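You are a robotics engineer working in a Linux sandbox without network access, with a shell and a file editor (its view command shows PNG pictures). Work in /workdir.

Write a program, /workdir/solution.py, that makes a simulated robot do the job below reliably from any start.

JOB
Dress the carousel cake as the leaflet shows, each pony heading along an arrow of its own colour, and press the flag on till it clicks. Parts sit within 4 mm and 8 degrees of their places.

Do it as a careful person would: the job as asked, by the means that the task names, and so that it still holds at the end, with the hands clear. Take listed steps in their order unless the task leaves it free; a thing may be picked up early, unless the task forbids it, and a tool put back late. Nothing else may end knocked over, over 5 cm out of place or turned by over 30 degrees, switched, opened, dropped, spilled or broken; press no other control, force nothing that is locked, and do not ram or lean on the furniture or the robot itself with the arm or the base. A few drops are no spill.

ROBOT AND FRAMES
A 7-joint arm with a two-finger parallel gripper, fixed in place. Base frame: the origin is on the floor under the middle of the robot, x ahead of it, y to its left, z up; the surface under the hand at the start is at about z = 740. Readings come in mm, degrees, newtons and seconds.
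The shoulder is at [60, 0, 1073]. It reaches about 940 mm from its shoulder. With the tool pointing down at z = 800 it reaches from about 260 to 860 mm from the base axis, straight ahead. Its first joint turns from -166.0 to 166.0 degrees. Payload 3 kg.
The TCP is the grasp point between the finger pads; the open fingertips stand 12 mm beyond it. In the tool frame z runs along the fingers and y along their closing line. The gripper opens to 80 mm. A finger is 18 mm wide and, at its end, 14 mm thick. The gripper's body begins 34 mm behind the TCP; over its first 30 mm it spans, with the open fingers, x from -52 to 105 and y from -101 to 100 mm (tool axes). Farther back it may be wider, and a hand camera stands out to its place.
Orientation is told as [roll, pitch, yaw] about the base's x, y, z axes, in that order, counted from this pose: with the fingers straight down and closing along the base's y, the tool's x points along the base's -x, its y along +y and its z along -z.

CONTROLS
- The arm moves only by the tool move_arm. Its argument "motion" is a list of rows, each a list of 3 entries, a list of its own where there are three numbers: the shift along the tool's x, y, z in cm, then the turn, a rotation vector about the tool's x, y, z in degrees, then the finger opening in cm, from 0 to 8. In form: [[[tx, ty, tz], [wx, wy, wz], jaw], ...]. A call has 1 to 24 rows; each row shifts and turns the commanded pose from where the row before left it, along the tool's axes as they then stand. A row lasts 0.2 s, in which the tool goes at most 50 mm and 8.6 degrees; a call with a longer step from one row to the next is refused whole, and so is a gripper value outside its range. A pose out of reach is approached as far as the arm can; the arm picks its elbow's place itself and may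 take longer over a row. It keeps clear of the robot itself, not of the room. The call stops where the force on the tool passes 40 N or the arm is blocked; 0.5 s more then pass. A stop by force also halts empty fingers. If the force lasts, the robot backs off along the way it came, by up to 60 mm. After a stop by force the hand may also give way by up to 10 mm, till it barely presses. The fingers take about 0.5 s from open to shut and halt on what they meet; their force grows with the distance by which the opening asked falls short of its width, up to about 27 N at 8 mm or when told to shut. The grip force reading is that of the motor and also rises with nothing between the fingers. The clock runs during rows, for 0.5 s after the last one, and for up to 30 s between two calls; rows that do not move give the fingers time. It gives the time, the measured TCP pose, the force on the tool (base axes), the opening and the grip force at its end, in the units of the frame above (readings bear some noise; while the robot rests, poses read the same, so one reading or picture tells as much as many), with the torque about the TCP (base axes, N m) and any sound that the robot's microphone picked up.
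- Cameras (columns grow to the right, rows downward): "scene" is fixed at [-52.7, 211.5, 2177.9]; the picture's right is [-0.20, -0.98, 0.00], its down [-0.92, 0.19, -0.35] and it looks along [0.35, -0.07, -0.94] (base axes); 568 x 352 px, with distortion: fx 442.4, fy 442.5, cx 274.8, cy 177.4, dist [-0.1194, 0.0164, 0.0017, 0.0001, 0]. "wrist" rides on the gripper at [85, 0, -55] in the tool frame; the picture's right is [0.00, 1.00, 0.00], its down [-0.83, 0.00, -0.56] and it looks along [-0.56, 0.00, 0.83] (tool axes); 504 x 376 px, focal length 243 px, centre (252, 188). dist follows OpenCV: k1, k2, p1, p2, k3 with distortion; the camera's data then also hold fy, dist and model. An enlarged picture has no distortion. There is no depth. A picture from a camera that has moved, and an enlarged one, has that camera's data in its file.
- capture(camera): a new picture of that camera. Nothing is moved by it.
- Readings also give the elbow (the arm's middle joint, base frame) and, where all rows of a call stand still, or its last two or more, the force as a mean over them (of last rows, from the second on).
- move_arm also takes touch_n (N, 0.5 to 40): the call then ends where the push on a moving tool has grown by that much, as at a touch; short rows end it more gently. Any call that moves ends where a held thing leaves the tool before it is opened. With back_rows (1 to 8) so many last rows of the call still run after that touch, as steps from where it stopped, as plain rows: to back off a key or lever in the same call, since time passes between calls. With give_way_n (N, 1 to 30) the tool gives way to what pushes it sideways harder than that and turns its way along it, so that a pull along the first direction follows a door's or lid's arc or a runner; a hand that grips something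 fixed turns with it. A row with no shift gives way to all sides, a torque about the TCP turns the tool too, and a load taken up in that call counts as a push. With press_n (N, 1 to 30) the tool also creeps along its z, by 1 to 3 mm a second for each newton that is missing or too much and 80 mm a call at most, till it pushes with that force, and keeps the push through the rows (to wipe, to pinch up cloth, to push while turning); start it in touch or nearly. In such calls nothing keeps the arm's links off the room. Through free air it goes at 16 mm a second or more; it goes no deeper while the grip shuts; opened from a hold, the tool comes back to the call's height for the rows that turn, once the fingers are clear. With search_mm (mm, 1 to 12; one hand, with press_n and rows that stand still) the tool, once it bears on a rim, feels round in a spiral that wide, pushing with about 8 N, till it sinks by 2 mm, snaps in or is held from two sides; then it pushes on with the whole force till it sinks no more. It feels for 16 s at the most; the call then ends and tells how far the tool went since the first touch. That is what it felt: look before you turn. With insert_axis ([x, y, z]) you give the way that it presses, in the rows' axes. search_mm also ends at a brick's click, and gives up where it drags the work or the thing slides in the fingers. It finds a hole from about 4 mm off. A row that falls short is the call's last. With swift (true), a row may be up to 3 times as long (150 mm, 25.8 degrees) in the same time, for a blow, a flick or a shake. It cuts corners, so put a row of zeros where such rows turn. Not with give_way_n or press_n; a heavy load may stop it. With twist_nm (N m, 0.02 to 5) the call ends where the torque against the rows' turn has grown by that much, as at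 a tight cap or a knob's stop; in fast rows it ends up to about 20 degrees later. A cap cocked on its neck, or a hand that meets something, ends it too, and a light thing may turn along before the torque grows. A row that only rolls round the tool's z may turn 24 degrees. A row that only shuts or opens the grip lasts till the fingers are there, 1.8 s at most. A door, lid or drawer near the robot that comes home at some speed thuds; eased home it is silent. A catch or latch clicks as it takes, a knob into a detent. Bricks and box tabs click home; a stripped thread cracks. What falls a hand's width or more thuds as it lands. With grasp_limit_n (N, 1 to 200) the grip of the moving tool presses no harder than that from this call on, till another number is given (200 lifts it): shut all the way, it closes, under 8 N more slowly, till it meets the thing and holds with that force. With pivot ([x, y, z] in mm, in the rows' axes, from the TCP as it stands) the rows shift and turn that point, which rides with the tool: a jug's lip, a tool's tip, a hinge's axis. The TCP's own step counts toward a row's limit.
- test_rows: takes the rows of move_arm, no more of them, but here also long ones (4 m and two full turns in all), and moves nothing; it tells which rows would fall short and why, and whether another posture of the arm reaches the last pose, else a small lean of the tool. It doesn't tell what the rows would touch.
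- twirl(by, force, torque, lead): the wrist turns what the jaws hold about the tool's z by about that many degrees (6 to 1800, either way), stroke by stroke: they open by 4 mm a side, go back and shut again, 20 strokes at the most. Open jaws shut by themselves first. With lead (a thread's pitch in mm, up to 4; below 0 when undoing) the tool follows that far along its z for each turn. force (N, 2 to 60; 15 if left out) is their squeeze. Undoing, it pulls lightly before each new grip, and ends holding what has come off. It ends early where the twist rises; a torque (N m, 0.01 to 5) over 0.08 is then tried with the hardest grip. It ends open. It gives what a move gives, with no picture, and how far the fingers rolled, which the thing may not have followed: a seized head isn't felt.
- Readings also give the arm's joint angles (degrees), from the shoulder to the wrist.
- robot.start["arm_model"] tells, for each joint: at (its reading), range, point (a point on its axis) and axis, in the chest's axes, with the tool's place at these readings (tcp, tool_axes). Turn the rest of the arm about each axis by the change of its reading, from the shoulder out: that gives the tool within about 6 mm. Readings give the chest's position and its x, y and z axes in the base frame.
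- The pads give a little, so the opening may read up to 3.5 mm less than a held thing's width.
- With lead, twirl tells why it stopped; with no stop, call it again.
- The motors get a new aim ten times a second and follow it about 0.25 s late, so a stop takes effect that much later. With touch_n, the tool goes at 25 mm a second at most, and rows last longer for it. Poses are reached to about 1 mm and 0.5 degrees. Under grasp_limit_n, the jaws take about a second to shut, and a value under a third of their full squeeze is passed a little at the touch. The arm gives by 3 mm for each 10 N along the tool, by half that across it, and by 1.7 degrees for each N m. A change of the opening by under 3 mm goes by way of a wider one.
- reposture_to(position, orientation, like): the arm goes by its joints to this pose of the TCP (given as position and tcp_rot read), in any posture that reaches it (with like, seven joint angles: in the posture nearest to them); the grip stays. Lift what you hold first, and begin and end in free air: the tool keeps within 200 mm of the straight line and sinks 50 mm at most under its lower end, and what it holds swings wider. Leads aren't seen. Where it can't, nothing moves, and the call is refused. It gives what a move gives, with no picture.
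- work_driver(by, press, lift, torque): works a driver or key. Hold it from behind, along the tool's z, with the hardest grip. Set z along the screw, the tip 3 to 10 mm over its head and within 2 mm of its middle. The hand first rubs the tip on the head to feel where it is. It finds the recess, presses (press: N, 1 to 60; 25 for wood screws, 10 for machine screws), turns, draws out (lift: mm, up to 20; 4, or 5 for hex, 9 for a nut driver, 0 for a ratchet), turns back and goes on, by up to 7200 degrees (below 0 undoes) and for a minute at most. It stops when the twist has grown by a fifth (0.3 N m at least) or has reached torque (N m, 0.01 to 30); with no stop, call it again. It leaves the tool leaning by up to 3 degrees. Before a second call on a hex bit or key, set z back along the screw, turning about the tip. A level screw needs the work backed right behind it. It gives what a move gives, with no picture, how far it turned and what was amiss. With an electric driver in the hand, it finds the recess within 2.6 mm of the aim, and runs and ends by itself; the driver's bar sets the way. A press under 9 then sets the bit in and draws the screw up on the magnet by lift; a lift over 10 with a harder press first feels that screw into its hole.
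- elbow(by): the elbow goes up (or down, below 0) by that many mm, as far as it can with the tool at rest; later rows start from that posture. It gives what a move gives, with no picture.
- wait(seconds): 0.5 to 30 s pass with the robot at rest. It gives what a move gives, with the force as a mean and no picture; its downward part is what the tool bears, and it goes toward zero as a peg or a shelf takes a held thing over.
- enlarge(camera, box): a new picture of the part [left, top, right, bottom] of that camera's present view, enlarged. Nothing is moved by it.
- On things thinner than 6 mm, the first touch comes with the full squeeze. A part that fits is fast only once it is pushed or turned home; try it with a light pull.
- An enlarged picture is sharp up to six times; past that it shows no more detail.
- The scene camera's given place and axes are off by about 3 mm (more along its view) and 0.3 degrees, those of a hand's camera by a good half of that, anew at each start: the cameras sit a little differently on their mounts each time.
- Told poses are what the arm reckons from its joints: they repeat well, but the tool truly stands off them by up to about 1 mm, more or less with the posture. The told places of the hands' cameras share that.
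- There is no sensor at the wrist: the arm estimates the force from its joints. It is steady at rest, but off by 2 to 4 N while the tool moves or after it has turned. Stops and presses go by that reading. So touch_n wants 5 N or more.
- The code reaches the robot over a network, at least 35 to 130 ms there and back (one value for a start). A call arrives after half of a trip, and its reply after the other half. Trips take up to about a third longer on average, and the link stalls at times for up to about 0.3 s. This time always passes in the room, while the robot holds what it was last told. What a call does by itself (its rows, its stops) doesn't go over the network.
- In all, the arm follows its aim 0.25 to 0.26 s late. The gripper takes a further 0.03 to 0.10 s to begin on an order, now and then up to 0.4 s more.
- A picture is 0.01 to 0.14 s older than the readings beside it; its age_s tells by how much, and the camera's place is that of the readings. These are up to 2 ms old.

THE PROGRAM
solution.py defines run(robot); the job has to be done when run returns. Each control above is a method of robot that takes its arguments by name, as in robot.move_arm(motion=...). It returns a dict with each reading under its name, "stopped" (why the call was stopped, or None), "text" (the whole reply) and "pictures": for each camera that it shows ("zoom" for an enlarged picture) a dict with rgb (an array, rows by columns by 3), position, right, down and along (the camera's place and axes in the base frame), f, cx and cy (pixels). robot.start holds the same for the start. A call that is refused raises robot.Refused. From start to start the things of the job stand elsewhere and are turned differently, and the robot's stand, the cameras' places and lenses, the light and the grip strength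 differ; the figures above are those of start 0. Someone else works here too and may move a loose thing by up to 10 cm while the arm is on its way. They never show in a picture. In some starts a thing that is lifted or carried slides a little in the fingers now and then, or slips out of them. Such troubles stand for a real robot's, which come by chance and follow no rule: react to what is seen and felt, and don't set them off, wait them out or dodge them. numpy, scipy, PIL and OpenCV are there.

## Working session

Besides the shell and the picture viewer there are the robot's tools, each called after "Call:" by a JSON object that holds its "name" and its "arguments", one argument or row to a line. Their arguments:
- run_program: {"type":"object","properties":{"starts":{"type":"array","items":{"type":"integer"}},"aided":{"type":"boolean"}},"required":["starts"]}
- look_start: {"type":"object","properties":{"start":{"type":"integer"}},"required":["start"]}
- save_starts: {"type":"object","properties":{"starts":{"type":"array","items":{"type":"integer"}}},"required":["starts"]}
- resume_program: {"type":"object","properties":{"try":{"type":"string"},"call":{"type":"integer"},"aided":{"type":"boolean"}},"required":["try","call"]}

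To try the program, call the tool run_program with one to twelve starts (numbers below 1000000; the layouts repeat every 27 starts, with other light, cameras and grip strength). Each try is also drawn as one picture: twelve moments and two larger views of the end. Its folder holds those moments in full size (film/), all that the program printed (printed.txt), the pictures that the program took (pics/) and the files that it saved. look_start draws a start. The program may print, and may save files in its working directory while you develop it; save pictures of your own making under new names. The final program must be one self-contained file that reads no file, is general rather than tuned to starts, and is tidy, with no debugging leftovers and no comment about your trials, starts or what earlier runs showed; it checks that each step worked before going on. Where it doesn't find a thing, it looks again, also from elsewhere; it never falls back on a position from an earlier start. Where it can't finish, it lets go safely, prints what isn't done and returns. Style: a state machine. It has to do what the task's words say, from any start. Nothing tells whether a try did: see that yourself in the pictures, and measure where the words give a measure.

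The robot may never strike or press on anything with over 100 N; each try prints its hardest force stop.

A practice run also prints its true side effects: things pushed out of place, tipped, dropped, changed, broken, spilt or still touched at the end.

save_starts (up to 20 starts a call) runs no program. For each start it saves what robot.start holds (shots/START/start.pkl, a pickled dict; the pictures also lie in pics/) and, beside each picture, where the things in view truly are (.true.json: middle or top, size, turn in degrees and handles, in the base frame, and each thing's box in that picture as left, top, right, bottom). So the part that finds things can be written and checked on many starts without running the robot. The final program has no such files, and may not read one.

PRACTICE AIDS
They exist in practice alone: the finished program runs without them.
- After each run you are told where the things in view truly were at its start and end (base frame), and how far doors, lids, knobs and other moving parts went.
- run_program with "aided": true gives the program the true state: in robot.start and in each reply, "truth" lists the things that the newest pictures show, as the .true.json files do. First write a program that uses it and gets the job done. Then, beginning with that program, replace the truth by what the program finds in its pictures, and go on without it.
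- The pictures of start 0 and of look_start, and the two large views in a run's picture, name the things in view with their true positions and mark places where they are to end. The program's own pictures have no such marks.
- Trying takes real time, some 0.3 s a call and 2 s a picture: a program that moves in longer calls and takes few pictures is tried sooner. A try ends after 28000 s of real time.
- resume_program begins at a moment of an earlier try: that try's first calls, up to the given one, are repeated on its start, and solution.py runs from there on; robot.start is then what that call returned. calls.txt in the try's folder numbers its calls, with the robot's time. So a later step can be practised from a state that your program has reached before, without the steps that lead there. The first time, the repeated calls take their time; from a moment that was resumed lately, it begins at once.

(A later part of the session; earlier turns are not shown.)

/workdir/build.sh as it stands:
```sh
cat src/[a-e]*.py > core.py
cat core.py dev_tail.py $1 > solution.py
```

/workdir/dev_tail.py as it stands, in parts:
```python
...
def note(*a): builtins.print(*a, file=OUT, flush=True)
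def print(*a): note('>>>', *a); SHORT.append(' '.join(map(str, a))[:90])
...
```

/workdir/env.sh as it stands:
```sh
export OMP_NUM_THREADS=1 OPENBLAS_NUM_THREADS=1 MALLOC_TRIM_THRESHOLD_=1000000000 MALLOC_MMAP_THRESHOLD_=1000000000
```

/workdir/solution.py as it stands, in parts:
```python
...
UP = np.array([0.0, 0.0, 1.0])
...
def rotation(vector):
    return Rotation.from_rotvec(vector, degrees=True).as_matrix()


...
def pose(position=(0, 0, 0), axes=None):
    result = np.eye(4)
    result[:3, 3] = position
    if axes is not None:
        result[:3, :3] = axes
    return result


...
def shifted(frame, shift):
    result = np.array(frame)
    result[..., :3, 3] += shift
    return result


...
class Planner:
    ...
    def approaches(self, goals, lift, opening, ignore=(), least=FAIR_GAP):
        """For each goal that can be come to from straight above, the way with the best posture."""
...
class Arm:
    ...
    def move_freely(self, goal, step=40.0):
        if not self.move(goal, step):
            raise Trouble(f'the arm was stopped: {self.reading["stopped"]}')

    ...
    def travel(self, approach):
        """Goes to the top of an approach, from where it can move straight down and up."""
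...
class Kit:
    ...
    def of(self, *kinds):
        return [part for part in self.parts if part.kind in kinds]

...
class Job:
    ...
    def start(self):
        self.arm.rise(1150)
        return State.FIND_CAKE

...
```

```bash
cd /workdir; cat src/b_planning.py
```

```text
# ----------------------------------------------------------------------------------------------
# Solid shapes, as rows of balls (x, y, z, radius) in each thing's own frame
# ----------------------------------------------------------------------------------------------
def balls(points, radius):
    return np.column_stack([points, np.full(len(points), float(radius))])


def rod(bottom, top, radius):
    heights = np.linspace(bottom + radius, top - radius, int((top - bottom) / radius) + 1)
    return balls(np.outer(heights, UP), radius)


def hoops(*rings):
    return np.vstack([balls(circle(radius, height, int(radius * 6.3 / size) + 1), size)
                      for radius, height, size in rings])


def slab(xs, ys, z, size):
    return balls(np.array([(x, y, z) for x in np.arange(xs[0], xs[1] + 1, size)
                           for y in np.arange(ys[0], ys[1] + 1, size)]), size)


def placed(frame, shape):
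    return np.column_stack([transform(frame, shape[:, :3]), shape[:, 3]])


SHAPES = {
    'cake': hoops((94, 76, 6), (88, 62, 10), (88, 45, 10), (88, 30, 10), (92, 14, 10), (110, 5, 6),
                  (76, 66, 12), (58, 66, 12), (40, 66, 12), (20, 66, 12)),
    'pole': np.vstack([rod(0, POLE_SHOULDER + 4, 8), rod(POLE_SHOULDER, POLE_LENGTH, 4)]),
    'tip': rod(-11, 0, 4),
    'stand': slab((-14, 14), (-14, 14), 13, 9.3),
    'stick': rod(0, STICK_LENGTH, 5),
    'pony': np.vstack([balls(in_xz(along_outline(PONY_OUTLINE, 5)[0], y), 0.5) for y in (-3.5, 3.5)]),
    'canopy': np.vstack([hoops((87, 6, 6), (87, 16, 6), (72, 20, 8), (58, 26, 8), (44, 32, 8), (28, 39, 8)),
                         rod(40, CANOPY_HEIGHT + 2, 13)]),
    'bead': balls(np.array([[0, 0, BEAD_HEIGHT / 2]]), 12.5),
    'flag': np.vstack([rod(-2, 29, 8), rod(24, FLAG_HEIGHT, 3),
                       balls(in_xz(np.array([(7, 55), (7, 42), (17, 52), (17, 45), (27, 48.5), (35, 48.5)])), 3)]),
}


def furniture(board):
    """The board's two pegs and the leaflet on its easel behind it, as balls."""
    rise, across = np.meshgrid(np.arange(0, 301, 15.0), np.arange(-520, -99, 15.0))
    sheet = np.column_stack([163 + 0.52 * rise.ravel(), across.ravel(), 0.86 * rise.ravel() - BOARD_THICKNESS - 4])
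    pegs = [rod(0, 13, 4) + (x, -181, 0, 0) for x in (-6, -86)]
    return placed(board, np.vstack([balls(sheet, 11), *pegs]))


# ----------------------------------------------------------------------------------------------
# The arm's kinematics and its room to move
# ----------------------------------------------------------------------------------------------
LINKS = ((0, 0, 0), (0, 0, -90), (0, 316, 90), (82.5, 0, 90), (-82.5, 384, -90), (0, 0, 90), (88, 0, 90))
JOINT_SIGN = np.array([1, 1, 1, -1, 1, -1, 1.0])
JOINT_ZERO = np.array([0, 0, 0, 0, 0, 180, 45.0])
FLANGE_TO_TOOL = upright((0, 0, 207), 135.0)
LINK_BALLS = {
    2: [(0, 0, -60, 62), (82, 40, 0, 64)],
    3: [(0, 0, 0, 64), (0, 0, 55, 64), (-82, 100, 0, 62)],
    4: [(0, 0, -250, 60), (0, 15, -200, 58), (0, 55, -165, 45), (0, 78, -125, 38), (0, 88, -90, 38),
        (0, 92, -55, 40), (0, 82, 0, 58), (0, 35, 0, 54)],
    5: [(0, 0, 10, 56), (45, 10, 10, 54), (88, -10, 0, 50), (88, 40, 0, 50)],
}
# Parts of the hand in the tool's frame: middle, half sizes, and widening in x per mm towards the wrist.
HAND_BOXES = np.array([
    (0, 0, -70, 25.5, 102, 36, 0.17), (-40, 0, -62, 12, 15, 19, 0), (91, 0, -63, 18, 15, 17, 0),
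    (52, 0, -80, 26, 6, 14, 0), (0, 0, -135, 45, 45, 30, 0), (0, -65, -128, 40, 26, 22, 0),
    (0, 72, -114, 8, 32, 10, 0)])
CORNERS = np.array(list(itertools.product((-1.0, 1.0), repeat=3)))
SWIVELS = (0.0, -0.2, 0.2, -0.4, 0.4, -0.6, 0.6)
FAIR_GAP, LEAST_GAP = 2.5, 0.5


def hand_boxes(opening):
    fingers = [(0, side * (opening / 2 + offset), z, width, thickness, length, 0) for side in (-1, 1)
               for offset, z, width, thickness, length in ((7, 3, 9, 7, 9), (11, -10, 10, 8, 5), (16, -24, 11, 9, 10))]
    return np.vstack([HAND_BOXES, fingers])


def finger_tips(opening):
    return np.array([(0, side * (opening / 2 + 7), 12) for side in (-1, 1)])


def hand_corners(opening):
    boxes = hand_boxes(opening)
    offsets = CORNERS[None] * boxes[:, None, 3:6]
    offsets[..., 0] -= CORNERS[None, :, 0] * offsets[..., 2] * boxes[:, None, 6]
    return (boxes[:, None, :3] + offsets).reshape(-1, 3)


def hand_gap(tool, opening, obstacles):
    """The least distance from the hand to these balls."""
    local = (obstacles[:, :3] - tool[:3, 3]) @ tool[:3, :3]
    near = np.linalg.norm(local + UP * 70, axis=1) < 175
    if not near.any():
        return 50.0
    boxes = hand_boxes(opening)
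    offset = local[near, None, :] - boxes[None, :, :3]
    outside = np.abs(offset) - boxes[None, :, 3:6]
    outside[..., 0] += np.clip(offset[..., 2], -boxes[:, 5], boxes[:, 5]) * boxes[:, 6]
    gaps = np.linalg.norm(np.maximum(outside, 0), axis=2) + np.minimum(outside.max(2), 0)
    return min(50.0, (gaps.min(1) - obstacles[near, 3]).min())


def ball_gap(movers, obstacles):
    """The least distance between each set of balls in movers (sets, balls, 4) and the obstacles."""
    if not len(obstacles):
        return np.full(len(movers), 200.0)
    flat = movers.reshape(-1, 4)
    square = ((flat[:, :3] ** 2).sum(1)[:, None] + (obstacles[:, :3] ** 2).sum(1)
              - 2 * flat[:, :3] @ obstacles[:, :3].T)
    gaps = (np.sqrt(np.maximum(square, 0)) - obstacles[:, 3]).min(1) - flat[:, 3]
    return gaps.reshape(len(movers), -1).min(1)


class Kinematics:
    """Forward and inverse kinematics for many postures at once."""

    def __init__(self, start):
        model = start['arm_model']
        self.shoulder = np.array(start['chest position']) + model['point'][0]
        self.low, self.high = np.array(model['range'], float).T
        self.fixed = [pose((a, 0, 0), rotation([twist, 0, 0])) @ pose((0, 0, d)) for a, d, twist in LINKS]

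    def frames(self, joints):
        angles = np.radians(np.atleast_2d(joints) * JOINT_SIGN + JOINT_ZERO)
        turn = np.tile(np.eye(4), angles.shape + (1, 1))
        turn[..., 0, 0] = turn[..., 1, 1] = np.cos(angles)
        turn[..., 1, 0] = np.sin(angles)
        turn[..., 0, 1] = -turn[..., 1, 0]
        frame, result = pose(self.shoulder), []
        for index, fixed in enumerate(self.fixed):
            frame = frame @ fixed @ turn[:, index]
            result.append(frame)
        return np.stack(result + [frame @ FLANGE_TO_TOOL], 1)

    def tool(self, joints):
        return self.frames(joints)[:, 7]

    def link_balls(self, joints):
        frames = self.frames(joints)
        shapes = {link: np.array(rows, float) for link, rows in LINK_BALLS.items()}
        centres = np.concatenate([transform(frames[:, link], rows[:, :3]) for link, rows in shapes.items()], 1)
        radii = np.concatenate([rows[:, 3] for rows in shapes.values()])
        return np.dstack([centres, np.tile(radii, (len(centres), 1))])

    def margin(self, joints):
        """How far the postures are from a joint's end, or from a stretched, folded or sidelong elbow."""
        limits = np.minimum(joints - self.low, self.high - joints).min(-1)
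        return np.minimum.reduce([limits, joints[..., 3] - 32, 173 - joints[..., 3], 80 - np.abs(joints[..., 2])])

    def solve(self, tools, joints, swivel=None, rounds=12):
        """Postures near the given ones that reach the tool poses; swivel leans the plane of the elbow."""
        joints = np.array(joints, float)
        for count in range(rounds + 1):
            frames = self.frames(joints)
            axes = frames[:, :7, :3, 2] * JOINT_SIGN[:, None]
            miss = np.hstack([(place_of(tools) - place_of(frames[:, 7])) / 300,
                              np.radians(rotation_vector(tools[:, :3, :3] @ frames[:, 7, :3, :3].swapaxes(1, 2)))])
            slope = np.dstack([np.cross(axes, place_of(frames[:, 7:] - frames[:, :7])) / 300, axes])
            if count == rounds:
                return joints, np.abs(miss).max(1) < 0.002
            if swivel is not None:
                lean = np.cross(axes, axes[:, 3:4])[..., 2] * (np.arange(7) < 3)
                miss = np.column_stack([miss, swivel - axes[:, 3, 2]])
                slope = np.dstack([slope, lean])
            normal = slope.swapaxes(1, 2) @ slope + 2e-4 * np.eye(miss.shape[1])
            step = np.degrees(slope @ np.linalg.solve(normal, miss[..., None]))[..., 0]
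            joints += step * np.minimum(1, 20 / (np.abs(step).max(1, keepdims=True) + 1e-9))

    def postures(self, tools, swivels=SWIVELS):
        """All postures that reach the tool poses: (index of the pose, joints, swivel)."""
        wrist = place_of(tools) - 207 * tools[:, :3, 2] - self.shoulder
        seeds = np.tile([0, 10, 0, 110, 0, 60, 0.0], (len(tools), 1))
        seeds[:, 0] = bearing(wrist)
        seeds[:, 6] = seeds[:, 0] - bearing(tools[:, :3, 1]) + 90
        level, _ = self.solve(tools, seeds, 0.0, 14)
        index = np.repeat(np.arange(len(tools)), len(swivels))
        swivel = np.tile(swivels, len(tools))
        joints, reached = self.solve(tools[index], level[index], swivel, 14)
        middle = (self.low + self.high) / 2
        joints = middle + wrap(joints - middle)
        good = reached & (self.margin(joints) > 4)
        return index[good], joints[good], swivel[good]


class Approach:
    """A straight way from a hover pose to a working pose, with the postures along it."""

    def __init__(self, index, tools, joints, cost):
        self.index, self.tools, self.joints, self.cost = index, tools, joints, cost

    @property
    def goal(self):
        return self.tools[0]

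    @property
    def ceiling(self):
        return self.tools[-1, 2, 3]

    @property
    def lift(self):
        return self.ceiling - self.goal[2, 3]

    @property
    def hover(self):
        return self.joints[-1]


def crowding(gap, least, wanted):
    """A cost that rises as a gap shrinks from what is wanted, and is endless below the least."""
    return np.where(gap < least, np.inf, 10 * ramp(gap, wanted, least) ** 2)


class Planner:
    """Chooses postures and ways that keep the hand, the arm and the load off everything known."""

    def __init__(self, start):
        self.kinematics = Kinematics(start)
        self.board = None
        self.surveyed = False
        self.things = {}
        self.bumps = np.zeros((0, 3))

    def put(self, name, kind, frame):
        self.things[name] = placed(frame, SHAPES[kind])

    def imagining(self, things):
        """A planner for the same room with other things in it."""
        other = copy.copy(self)
        other.things = things
        return other

    def obstacles(self, ignore=()):
        shapes = [shape for name, shape in self.things.items() if name not in ignore]
        return np.vstack(shapes + [np.zeros((0, 4))])

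    def room_gap(self, points, radii=0.0):
        """The least distance from each set of points to table, board and wall, or to where unseen things may be."""
        if self.board is None:
            return (points[..., 2] - radii - TABLE_Z - 280).min(-1)
        local = transform(inverse(self.board), points)
        over_board = (np.abs(local[..., :2]) < np.add(BOARD_HALF, 3)).all(-1)
        floor = local[..., 2] + (np.where(over_board, 0, BOARD_THICKNESS) if self.surveyed else -POLE_LENGTH)
        return (np.minimum(floor, 345 - local[..., 0]) - radii).min(-1)

    def hand_gaps(self, tools, opening, obstacles):
        gaps = np.array([hand_gap(tool, opening, obstacles) for tool in tools])
        corners = transform(tools, hand_corners(opening))
        body, fingers = map(self.room_gap, np.split(corners, [len(HAND_BOXES) * len(CORNERS)], 1))
        return np.minimum.reduce([gaps, body, np.where(fingers < -1.5, fingers, fingers + 10)])

    def note_bump(self, tool, opening):
        self.bumps = np.vstack([self.bumps, transform(tool, finger_tips(opening))])

    def bump_cost(self, tool, opening):
        """What it costs to bring the fingers near places where they have met something unforeseen."""
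        apart = np.linalg.norm(transform(tool, finger_tips(opening))[:, None] - self.bumps, axis=2)
        return 20 * ramp(apart, 30, 0).sum()

    def arm_gaps(self, joints, obstacles):
        links = self.kinematics.link_balls(joints)
        tall = obstacles[obstacles[:, 2] + obstacles[:, 3] > (links[..., 2] - links[..., 3]).min() - 60]
        return np.minimum(ball_gap(links, tall), self.room_gap(links[..., :3], links[..., 3]))

    def approaches(self, goals, lift, opening, ignore=(), least=FAIR_GAP):
        """For each goal that can be come to from straight above, the way with the best posture."""
        goals, obstacles = np.array(goals), self.obstacles(ignore)
        rises = np.unique(np.minimum(np.r_[0, 10, 22, 36:lift + 25:25], lift))
        costs = np.full(len(goals), np.inf)
        for index, goal in enumerate(goals):
            if self.hand_gaps(goal[None], opening, obstacles)[0] >= least:
                column = np.array([shifted(goal, UP * rise) for rise in rises])
                gap = self.hand_gaps(column, opening, obstacles).min()
                costs[index] = crowding(gap, least, 16) + 30 * (gap < FAIR_GAP) + self.bump_cost(goal, opening)
        free = np.flatnonzero(np.isfinite(costs))
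        if not len(free):
            return []
        which, joints, swivel = self.kinematics.postures(goals[free])
        if not len(which):
            return []
        which, track, good = free[which], [joints], np.ones(len(which), bool)
        for rise in rises[1:]:
            joints, reached = self.kinematics.solve(shifted(goals[which], UP * rise), joints, rounds=3)
            track.append(joints)
            good &= reached
        track = np.stack(track, 1)
        cost = (costs[which] + 4 * np.abs(swivel) + 0.5 * crowding(self.kinematics.margin(track).min(1), 4, 25)
                + 0.3 * crowding(-np.abs(track[..., 4]).max(1), -150, -50))
        best = {}
        for row in np.argsort(cost):
            index = which[row]
            if good[row] and cost[row] < (best[index].cost if index in best else np.inf):
                total = cost[row] + crowding(self.arm_gaps(track[row], obstacles).min(), 8, 45)
                if total < (best[index].cost if index in best else np.inf):
                    column = np.array([shifted(goals[index], UP * rise) for rise in rises])
                    best[index] = Approach(index, column, track[row], total)
        return sorted(best.values(), key=lambda approach: approach.cost)

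    def gaps_on_way(self, start, end, opening, load):
        count = int(np.abs(end - start).max() / 2.5) + 3
        joints = start + np.outer(np.linspace(0, 1, count), end - start)
        tools, obstacles = self.kinematics.tool(joints), self.obstacles()
        gaps = np.minimum(self.hand_gaps(tools, opening, obstacles), self.arm_gaps(joints, obstacles))
        if load is not None:
            carried = np.dstack([transform(tools, load[:, :3]), np.tile(load[:, 3], (count, 1))])
            high = obstacles[obstacles[:, 2] + obstacles[:, 3] > carried[..., 2].min() - 60]
            gaps = np.minimum(gaps, np.minimum(ball_gap(carried, high), self.room_gap(carried[..., :3], load[:, 3])))
        return gaps, place_of(tools)

    def raised(self, joints, height):
        """A posture like this one with the tool at least this high, drawn in or out if the arm needs it."""
        tool = self.kinematics.tool(joints)[0]
        inward = -heading(bearing(place_of(tool) - self.kinematics.shoulder))
        for pull in (0, 60, -60, 130, -130, 200):
            goal = shifted(tool, UP * max(0, height - tool[2, 3]) + inward * pull)
            result, reached = self.kinematics.solve(goal[None], joints[None])
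            if reached[0] and self.kinematics.margin(result[0]) > 3:
                return result[0]
        return joints

    def spare_room(self, postures, opening, load):
        """By how much a way through postures is roomier than wished, or None if it is too narrow."""
        legs = [self.gaps_on_way(start, end, opening, load) for start, end in zip(postures, postures[1:])]
        gaps, points = (np.concatenate(part) for part in zip(*legs))
        if gaps.min() < min(8, gaps[0] - 1, gaps[-1] - 1):
            return None
        slack = [gaps[i] - 3 + 0.15 * np.linalg.norm(points - points[i], axis=1) for i in (0, -1)]
        return (gaps - np.minimum(30, np.minimum(*slack))).min()

    def roomiest(self, ways, opening, load):
        """The first of these ways that is roomy enough, else the roomiest, or None if all are too narrow."""
        best, best_room = None, -np.inf
        for way in ways:
            room = self.spare_room(way, opening, load)
            if room is not None and room > best_room:
                best, best_room = way, room
            if best_room >= 0:
                break
        return best

    def ways_over(self, start, end):
        yield [start, end]
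        for height in (1120, 1200, 1280):
            first, middle, last = (self.raised(joints, height) for joints in (start, (start + end) / 2, end))
            yield from ([start, *via, end] for via in ([last], [first], [middle], [first, last]))

    def climb(self, joints, opening, load):
        """Postures that lead up out of a narrow place, where the arm cannot simply rise."""
        way, scatter = [joints], np.random.default_rng(0).normal(0, (6, 12, 6, 12, 8, 12, 6), (3000, 7))
        for _ in range(4):
            here = self.kinematics.tool(way[-1])[0]
            if here[2, 3] > 1080:
                break
            near = way[-1] + scatter
            near = near[self.kinematics.margin(near) > 4]
            tools = self.kinematics.tool(near)
            shift = place_of(tools - here)
            worth = (np.minimum(shift[:, 2], 90) - 0.6 * np.linalg.norm(shift[:, :2], axis=1)
                     - 60 * np.linalg.norm(tools[:, :3, :3] - here[:3, :3], axis=(1, 2)))
            step = self.roomiest(([way[-1], near[row]] for row in np.argsort(-worth)[:12] if shift[row, 2] > 25),
                                 opening, load)
            way += step[1:] if step else []
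        return way

    def route(self, start, end, opening, load):
        """The postures along a clear way from one posture to another, or None."""
        way = self.roomiest(self.ways_over(start, end), opening, load)
        if way is None or self.spare_room(way, opening, load) < -12:
            up, down = (self.climb(joints, opening, load) for joints in (start, end))
            over = self.roomiest(self.ways_over(up[-1], down[-1]), opening, load)
            if over:
                way = self.roomiest(filter(None, (way, up[:-1] + over + down[-2::-1])), opening, load)
        return way
```

```bash
cd /workdir; cat src/c_arm.py; cat dev_tail.py; cat hk1.py; diff good_033.py core.py
```

```text
# ----------------------------------------------------------------------------------------------
# Moving the arm
# ----------------------------------------------------------------------------------------------
class Trouble(Exception):
    """A step did not work out."""


class Dropped(Trouble):
    """The held part has left the fingers."""


class NoWay(Trouble):
    """The arm has no clear way to a posture."""


class Arm:
    """Moves the tool and keeps track of the pose that it was last told to hold."""

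    def __init__(self, robot, planner):
        self.robot, self.planner = robot, planner
        self.reading = robot.start
        self.aim = self.tool
        self.jaw = min(self.opening, 80.0)
        self.load = None
        self.held_width = None
        self.column = None
        self.sounds = ''

    @property
    def tool(self):
        roll, pitch, yaw = self.reading['tcp_rot']
        return tool_pose(self.reading['position'], yaw, pitch, roll)

    @property
    def joints(self):
        return np.array(self.reading['joint angles'], float)

    @property
    def opening(self):
        return self.reading['opening']

    @property
    def holding(self):
        return self.held_width is not None

    def _take(self, reading):
        """Keeps a reply and tells whether the call ran to its end."""
        self.reading = reading
        self.sounds += str(reading.get('heard') or '')
        if self.holding and self.opening < 0.4 * self.held_width:
            self.aim, self.load, self.held_width = self.tool, None, None
            raise Dropped('the part slipped out of the fingers')
        return not reading['stopped']

    def move(self, goal, step=40.0, rest=0, **options):
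        """Goes straight to a pose; False if the call was stopped on the way."""
        start = self.aim
        shift = place_of(goal) - place_of(start)
        turn = rotation_vector(start[:3, :3].T @ goal[:3, :3])
        count = int(max(1, np.ceil(np.linalg.norm(shift) / step), np.ceil(np.linalg.norm(turn) / 7)))
        rows = [[(shift @ start[:3, :3] @ rotation(turn * index / count) / count / 10).tolist(),
                 (turn / count).tolist(), self.jaw / 10] for index in range(count)]
        rows += [[[0, 0, 0], [0, 0, 0], self.jaw / 10]] * rest
        self.aim = np.array(goal)
        for first in range(0, len(rows), 24):
            if not self._take(self.robot.move_arm(motion=rows[first:first + 24], **options)):
                way = unit(shift)
                got = (place_of(self.tool) - place_of(start)) @ way
                self.aim = shifted(goal, way * got - shift)
                if np.linalg.norm(turn) > 2 or np.linalg.norm(place_of(self.aim) - place_of(self.tool)) > 4:
                    self.aim = self.tool
                return False
        return True

    def move_freely(self, goal, step=40.0):
        if not self.move(goal, step):
            raise Trouble(f'the arm was stopped: {self.reading["stopped"]}')

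    def corrected(self, goal, point=(0, 0, 0)):
        """The pose to ask for so that a point riding with the tool gets to where it is in the goal pose."""
        point = np.array([point], float)
        miss = (transform(self.aim, point) - transform(self.tool, point))[0]
        return shifted(goal, np.clip(miss, -3, 3))

    def set_jaw(self, *openings):
        self.jaw = float(openings[-1])
        self._take(self.robot.move_arm(motion=[[[0, 0, 0], [0, 0, 0], float(width) / 10]
                                               for width in (*openings, self.jaw)]))

    def release(self, opening):
        """Lets go in two stages, so that the part is not jolted."""
        self.load = self.held_width = None
        self.set_jaw(min(self.opening + 5, opening), opening)

    def repose(self, joints):
        """Goes by the joints to a posture, in legs short enough to stay on the checked way."""
        start = self.joints
        count = int(np.abs((joints - start) / [35, 35, 45, 35, 60, 45, 100]).max()) + 1
        for share in np.arange(1, count + 1) / count:
            posture = start + share * (joints - start)
            self.aim = self.planner.kinematics.tool(posture)[0]
            angles = Rotation.from_matrix(self.aim[:3, :3] @ TOOL_DOWN).as_euler('xyz', degrees=True)
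            try:
                arrived = self._take(self.robot.reposture_to(
                    position=place_of(self.aim).tolist(), orientation=angles.tolist(), like=posture.tolist()))
            except self.robot.Refused:
                goal, self.aim = self.aim, self.tool
                arrived = self.move(goal, 25)
            if not arrived:
                self.aim = self.tool
                raise Trouble(f'the arm was stopped: {self.reading["stopped"]}')

    def rise(self, height):
        """Goes straight up until the TCP is this high, or as far as the arm reaches."""
        if height > self.aim[2, 3] + 1:
            self.move(shifted(self.aim, UP * (height - self.aim[2, 3])), 25)

    def leave_column(self):
        if self.column:
            self.rise(self.column.ceiling)
        self.column = None

    def travel(self, approach):
        """Goes to the top of an approach, from where it can move straight down and up."""
        self.leave_column()
        way = self.planner.route(self.joints, approach.hover, max(self.opening, self.jaw), self.load)
        if way is None:
            raise NoWay('no clear way for the arm')
        for posture in way:
            if np.abs(posture - self.joints).max() > 0.3:
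                self.repose(posture)
        self.column = approach


import pickle, time, traceback, sys, builtins
OUT = open('out.txt', 'w'); SHORT = []
def note(*a): builtins.print(*a, file=OUT, flush=True)
def print(*a): note('>>>', *a); SHORT.append(' '.join(map(str, a))[:90])
class Logged:
    def __init__(self, robot):
        self._r, self.start, self.Refused = robot, robot.start, robot.Refused
        self.n, self.tag, self.log, self.extra = 0, 'start', [], {}
        self._keep('start', {}, robot.start)
    def _keep(self, name, kw, r):
        self.log.append(dict(n=self.n, tag=self.tag, call=name, kw=kw, extra=dict(self.extra), reply={k: v for k, v in r.items() if k not in ('pictures', 'text')}, notes=self.notes(r), cam=list(r.get('pictures') or {})))
    def notes(self, r):
        skip = ('t', 'position', 'tcp_rot', 'wrist_force', 'ft_torque', 'opening', 'finger_force', 'joint angles', 'elbow', 'chest position', 'chest axes', 'mean force')
        return [l[:110] for l in r['text'].split('\n') if l.split(':')[0] not in skip and not l.startswith('joints allow')]
    def __getattr__(self, name):
        def call(**kw):
            self.n += 1
            try: r = getattr(self._r, name)(**kw)
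            except self.Refused as e: print('REFUSED', self.n, name, str(e)[:50]); note(kw); raise
            self._keep(name, kw, r); self.last = r
            if name in ('capture', 'enlarge'): note(f'  [{self.n}] pic')
            elif 'position' in r and (r.get('stopped') or self.notes(r) or 'INSERT' in self.tag):
                note(f"  [{self.n}] {name[:4]} t{r['t']} {r['position']} {r['tcp_rot']} F{r['wrist_force']} op{r['opening']} {self.notes(r) or ''}")
            return r
        return call
def _spy(name):
    f = globals()[name]
    def g(*a, **k):
        s = f(*a, **k); d = inverse(a[2]) @ s.frame
        note(f'     {name} {a[1]} support {s.support:.2f} moved {np.round(place_of(s.frame - a[2]), 1)} tilt {tilt_of(d):.1f} yaw {yaw_of(d):.1f}'); return s
    globals()[name] = g
_spy('measure_held'); _spy('measure_standing')
def _state(name):
    f = getattr(Job, name)
    def g(self):
        r = self.arm.robot; t0 = time.time(); p = self.part
        r.tag = f"{p.name if p else ''}:{name.upper()}"
        r.extra = dict(part=p and p.name, kind=p and p.kind, frame=p and p.frame, held=self.held, seat=self.seat, cake=self.kit.cake, mounting=self.camera.mounting.copy())
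        note(f'{r.tag} n{r.n} t{self.arm.reading["t"]}')
        if name == 'choose':
            STATES[r.n] = pickle.dumps(dict(cake=self.kit.cake, board=self.planner.board, things=self.planner.things, mounting=self.camera.mounting, slots=self.kit.rack_slots, tidied=self.kit.tidied, parts={q.name: (q.frame, q.seated) for q in self.kit.parts}))
            pickle.dump(STATES, open('states.pkl', 'wb'))
        nxt = f(self); nxt = HOOK(self, name) or nxt
        if name == 'choose' and self.part:
            t = self.transfer; note(f'== {self.part.name} cost {t.cost:.1f}', np.round(place_of(self.part.frame)), '->', np.round(place_of(t.seat)), 'tilt', round(180 - tilt_of(t.pick.goal)), f'{time.time() - t0:.0f}s')
            if not self.kit.on_cake(t.seat): SHORT.append('park ' + self.part.name)
        if name == 'calibrate': note('   mounting', np.round(place_of(self.camera.mounting), 1), 'cake', np.round(place_of(self.kit.cake), 1), round(yaw_of(self.kit.cake), 1))
        if name == 'aim': note('   seat moved', np.round(place_of(self.seat - self.transfer.seat), 1), 'goal moved', np.round(place_of(self.goal - self.way.goal), 1), round(angle_between(self.goal, self.way.goal), 1))
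        if name == 'survey':
            state = dict(cake=self.kit.cake, board=self.planner.board, parts={q.name: q.frame for q in self.kit.parts}, joints=self.arm.joints)
            if not os.path.exists('survey.pkl'): pickle.dump(state, open('survey.pkl', 'wb'))
            note('   lost', [q.name for q in self.kit.lost], f'{time.time() - t0:.0f}s')
            if self.kit.lost: SHORT.append('lost ' + str([q.name for q in self.kit.lost]))
            if STOP_AFTER_SURVEY: return State.END
        return nxt
    setattr(Job, name, g)
import os
for _s in State:
    if _s is not State.END: _state(_s.name.lower())
STOP_AFTER_SURVEY = False
STATES = {}
def restore(job, run, n):
    run = '/workdir/runs/' + run; kit = job.kit
    if os.path.exists(run + '/states.pkl'):
        S = pickle.loads(pickle.load(open(run + '/states.pkl', 'rb'))[n])
        kit.cake, job.planner.board, job.planner.things, kit.rack_slots, kit.tidied = S['cake'], S['board'], S['things'], S['slots'], S['tidied']
        for q in kit.parts: q.frame, q.seated = S['parts'][q.name]
        job.camera.mounting[:] = S['mounting']
    else:
        S = pickle.load(open(run + '/survey.pkl', 'rb')); kit.set_board(S['board']); kit.set_cake(S['cake'])
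        for q in kit.parts: kit.found(q, S['parts'][q.name])
        job.camera.mounting[:] = pickle.load(open(run + '/log.pkl', 'rb'))[-1]['extra']['mounting']
    job.planner.surveyed = job.cake_known = True
def resume_at(run, n):
    def start(self):
        restore(self, run, n); return State.CHOOSE
    Job.start = start
def HOOK(job, name): pass
def run(robot):
    r = Logged(robot); t0 = time.time()
    try: Job(r).run()
    except Exception: print(traceback.format_exc()[-90:]); note(traceback.format_exc())
    pickle.dump(r.log, open('log.pkl', 'wb'))
    import resource; builtins.print(' | '.join(SHORT)[-500:], f'[{time.time() - t0:.0f}s {resource.getrusage(0).ru_maxrss >> 10}MB]')

import re
DONE = set()
def once(key):
    if key in DONE: return False
    DONE.add(key); print('INJECT', key); return True
def slip(job, h):
    arm = job.arm
    arm.move(shifted(arm.aim, UP * h), 5); arm.set_jaw(job.handling.opening); arm.move(shifted(arm.aim, UP * 50), 20); arm.set_jaw(0)
def nudge(job, label, by):
    p = [q for q in job.kit.parts if q.label == label][0]
    job.kit.set_part(p, shifted(p.frame, job.planner.board[:3, :3] @ np.array(by, float)))
def seated(job, kind): return sum(p.seated for p in job.kit.of(kind))
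SC = {}
def HOOK(job, name):
    if 's' not in SC:
        m = re.findall(r'start(\d+)', os.getcwd()); note('cwd', os.getcwd())
        SC['s'] = {123: 1, 124: 2, 125: 3, 130: 4, 131: 5, 132: 6, 134: 7, 113: 8, 114: 9, 140: 7, 141: 7, 142: 10, 143: 10, 144: 11, 145: 12}.get(int(m[-1]), 0) if m else int(abs(job.arm.robot.start['position'][0]) * 10) % 9 + 1
        print('scenario', SC['s'])
    s, kit, p = SC['s'], job.kit, job.part
    if s == 1 and name == 'verify' and p.kind == 'stick' and seated(job, 'stick') == 6 and once('bead+flag'):
        nudge(job, 'bead', (30, -50, 0)); nudge(job, 'flag', (-35, -45, 0))
    if s == 2 and name == 'verify' and p.kind == 'stick' and seated(job, 'stick') == 6 and once('canopy'): nudge(job, 'canopy', (-50, 50, 0))
    if s == 3 and name == 'verify' and p.kind == 'pony' and seated(job, 'pony') == 2 and once('cake2'): kit.set_cake(kit.cake @ upright((12, -10, 0), 8))
    if s == 4 and name == 'verify' and p.kind == 'stick' and seated(job, 'stick') == 6 and once('cake6'): kit.set_cake(kit.cake @ upright((15, 20, 0), 5))
    if s == 5 and name == 'grasp' and p.kind in ('pole', 'pony', 'stick') and once('slip ' + p.kind): slip(job, 6)
    if s == 6 and name == 'grasp' and p.kind in LOOSE_KINDS and once('slip ' + p.kind): slip(job, 6)
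    if s == 9 and name == 'grasp' and p.kind in LOOSE_KINDS and once('slip ' + p.kind): slip(job, 15)
    if s in (7, 8) and name == 'aim' and p.kind == 'pony' and kit.on_cake(job.seat) and once('askew %d' % min(seated(job, 'pony'), 1)):
        g = pose((0, 0, 7)); side = 1 if (job.held[:3, 0] @ [1, 0, 0]) > 0 else -1
        askew = shifted(job.seat @ g @ pose(axes=rotation([0, 15 * side * (1 if s == 7 else 1), 0])) @ inverse(g), UP * 6)
        job.goal = askew @ inverse(job.held)
1679a1680,1691
>     @property
>     def free_arrows(self):
>         return [index for index in range(6) if self.is_free(pony_seat(self.cake, index))]
> 
>     def slots_for(self, pony):
>         """Where a pony that is in the hand may be stood, as (frame, penalty): best where it came from."""
>         racks = [seat for slot in self.rack_slots if self.is_free(slot) or distance(slot, pony.frame) < 12
>                  for seat in spun(slot, (0, 180), 10.0)]
>         arrows = [(pony_seat(self.cake, index), 20.0) for index in self.free_arrows
>                   if pony.label == f'{ARROW_COLOURS[index]} pony' and not self.on_cake(pony.frame)]
>         return [(pony.frame, 0.0), *racks, *arrows]
> 
1704,1705c1716
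<             arrows = [index for index, seat in enumerate(seats) if self.is_free(seat)]
<             return pony_transfer(self.planner, self.cake, waiting, arrows, self.free_slots)
---
>             return pony_transfer(self.planner, self.cake, waiting, self.free_arrows, self.free_slots)
1730a1742
> SMALL_TURN = 3.0
1732c1744
< MOST_MISHAPS, MOST_TROUBLES = 6, 25
---
> MOST_CARRIES, MOST_MISHAPS, MOST_TROUBLES = 5, 6, 25
1745,1746c1757,1758
<         self.goal = self.way = self.seat = self.standing = self.held = self.foot = None
<         self.tries, self.putting_back = 0, False
---
>         self.goal = self.way = self.seat = self.planned_seat = self.standing = self.held = self.foot = None
>         self.tries, self.carried_to, self.putting_back = 0, [], False
1847c1859,1860
<         self.way, self.seat, self.putting_back = self.transfer.place, self.transfer.seat, False
---
>         self.carried_to, self.putting_back = [], False
>         self.head_for(self.transfer.place, self.transfer.seat)
1850a1864,1866
>     def head_for(self, way, seat):
>         self.way, self.seat, self.planned_seat, self.tries = way, seat, seat, 0
> 
1974a1991,2003
>     def pose_to_seat(self, held, share=1.0):
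>         """The tool's pose that sets a part, held in this way, onto the seat, with a share of the turn to right it."""
>         planned, seat = self.way.goal, self.seat
>         if self.part.kind in ROUND_KINDS:
>             seat = seat @ upright((0, 0, 0), yaw_of(inverse(seat) @ planned @ held))
>         turned = pose(axes=rotation(share * rotation_vector((seat @ inverse(planned @ held))[:3, :3]))) @ planned
>         return shifted(turned, place_of(seat - turned @ held))
> 
>     def goal_on_way(self, held):
>         """The pose to seat the part in which the arm keeps to the posture that was planned for it."""
>         goal = self.pose_to_seat(held)
>         return goal if angle_between(goal, self.way.goal) < SMALL_TURN else self.pose_to_seat(held, 0.0)
> 
1975a2005,2015
>         """Takes the part to a way down on which it is as upright as there is room for."""
>         self.carried_to.append(self.seat)
>         for share in (1.0, 0.75, 0.5):
>             goal = self.pose_to_seat(self.held, share)
>             ways = [self.way] if angle_between(goal, self.way.goal) < SMALL_TURN / 2 else self.planner.approaches(
>                 [goal], self.way.lift, self.handling.opening, self.transfer.ignore, LEAST_GAP)
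>             if ways:
>                 self.way = ways[0]
>                 break
>         if tilt_of(self.way.goal @ self.held) > self.handling.tilt and not self.putting_back:
>             raise Trouble('the part has tipped too far in the fingers')
1977d2016
<         self.tries = 0
1981,1986c2020,2027
<         """Takes the part back to be gripped afresh; a tipped pony goes to a slot where there is room to right it."""
<         self.way, self.seat, self.putting_back = self.transfer.pick, self.part.frame, True
<         if self.part.kind == 'pony' and tilt_of(self.pose_to_seat(self.held) @ self.held) > ASKEW:
<             seats = [seat for slot in self.kit.free_slots for seat, _ in spun(slot, (0, 180))]
<             ways = self.planner.approaches([seat @ inverse(self.held) for seat in seats], self.handling.lifts[0],
<                                            self.handling.opening)
---
>         """Takes the part back to be gripped afresh; a pony goes to whichever slot has room to right it."""
>         self.putting_back = True
>         self.head_for(self.transfer.pick, self.part.frame)
>         if self.part.kind == 'pony':
>             seats = [(seat, penalty) for seat, penalty in self.kit.slots_for(self.part)
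>                      if all(distance(seat, tried) > 12 for tried in self.carried_to)]
>             ways = self.planner.approaches([seat @ inverse(self.held) for seat, _ in seats], self.handling.lifts[1],
>                                            self.handling.opening, least=LEAST_GAP)
1988c2029,2030
<                 self.way, self.seat = ways[0], seats[ways[0].index]
---
>                 way = min(ways, key=lambda way: way.cost + seats[way.index][1])
>                 self.head_for(way, seats[way.index][0])
1991,2006d2032
<     def pose_to_seat(self, held):
<         """The tool's pose that sets a part, held in this way, onto the seat as upright as there is room for."""
<         planned, seat = self.way.goal, self.seat
<         if self.part.kind in ROUND_KINDS:
<             seat = seat @ upright((0, 0, 0), yaw_of(inverse(seat) @ planned @ held))
<         turn = rotation_vector((seat @ inverse(planned @ held))[:3, :3])
<         for share in (1.0, 0.5, 0.0):
<             turned = pose(axes=rotation(share * turn)) @ planned
<             goal = shifted(turned, place_of(seat - turned @ held))
<             if share * np.linalg.norm(turn) < 2 or self.planner.approaches(
<                     [goal], self.handling.depth + AIM_HEIGHT, self.handling.opening, self.transfer.ignore, LEAST_GAP):
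<                 break
<         if tilt_of(goal @ held) > self.handling.tilt and not self.putting_back:
<             raise Trouble('the part has tipped too far in the fingers')
<         return goal
< 
2009c2035
<         arm, kit = self.arm, self.kit
---
>         arm, kit, carried = self.arm, self.kit, self.held
2011c2037
<         arm.move_freely(shifted(self.pose_to_seat(self.held), above))
---
>         arm.move_freely(shifted(self.goal_on_way(carried), above))
2012a2039,2040
>         if angle_between(self.held, carried) > SMALL_TURN / 2 and len(self.carried_to) < MOST_CARRIES:
>             return State.CARRY
2021,2022c2049,2050
<             self.seat = sighting.frame @ inverse(kit.cake) @ self.transfer.seat
<         self.goal, self.foot = self.pose_to_seat(seen), place_of(seen)
---
>             self.seat = sighting.frame @ inverse(kit.cake) @ self.planned_seat
>         self.goal, self.foot = self.goal_on_way(seen), place_of(seen)
2103c2131
<         if self.arm.holding and not self.putting_back:
---
>         if self.arm.holding and len(self.carried_to) < MOST_CARRIES:
```

```bash
cd /workdir
cat > hk4.py <<'E'

import re
DONE = set(); SC = {}
def once(key):
    if key in DONE: return False
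    DONE.add(key); return True
def HOOK(job, name):
    if 's' not in SC:
        m = re.findall(r'start(\d+)', os.getcwd()); SC['s'] = int(m[-1]) if m else 0
        if not m: note('cwd', os.getcwd())
    s, kit, p = SC['s'], job.kit, job.part
    turn = {123: 20, 124: -20, 125: 12, 130: -12, 131: 25, 132: -25}.get(s)
    if turn and name == 'approach' and p.kind in ('pony', 'stick', 'flag', 'pole') and job.goal is not None:
        n = sum(q.seated for q in kit.of(p.kind))
        if (p.kind != 'pony' and n % 4 or p.kind == 'pony' and n % 2 == 0) or not once((p.kind, n)): return
        t = turn if p.kind == 'pony' else turn / 3
        for tt in (t, -t):
            g = job.goal @ pose(axes=rotation([0, tt, 0]))
            ways = job.planner.approaches([g], job.transfer.pick.lift, job.handling.opening, [p.name])
            if ways:
                print('INJ', p.kind, n, round(tt)); job.arm.travel(ways[0]); job.arm.move_freely(shifted(g, UP * 45)); job.goal = g
                return
E
. ./env.sh; sh build.sh hk4.py; python -c "import ast;ast.parse(open('solution.py').read())"; grep -n "scenario\|cwd" runs/026_start123/out.txt | head -3
```

```text
3:cwd /workdir/runs/026_start123
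4:>>> scenario 1
```

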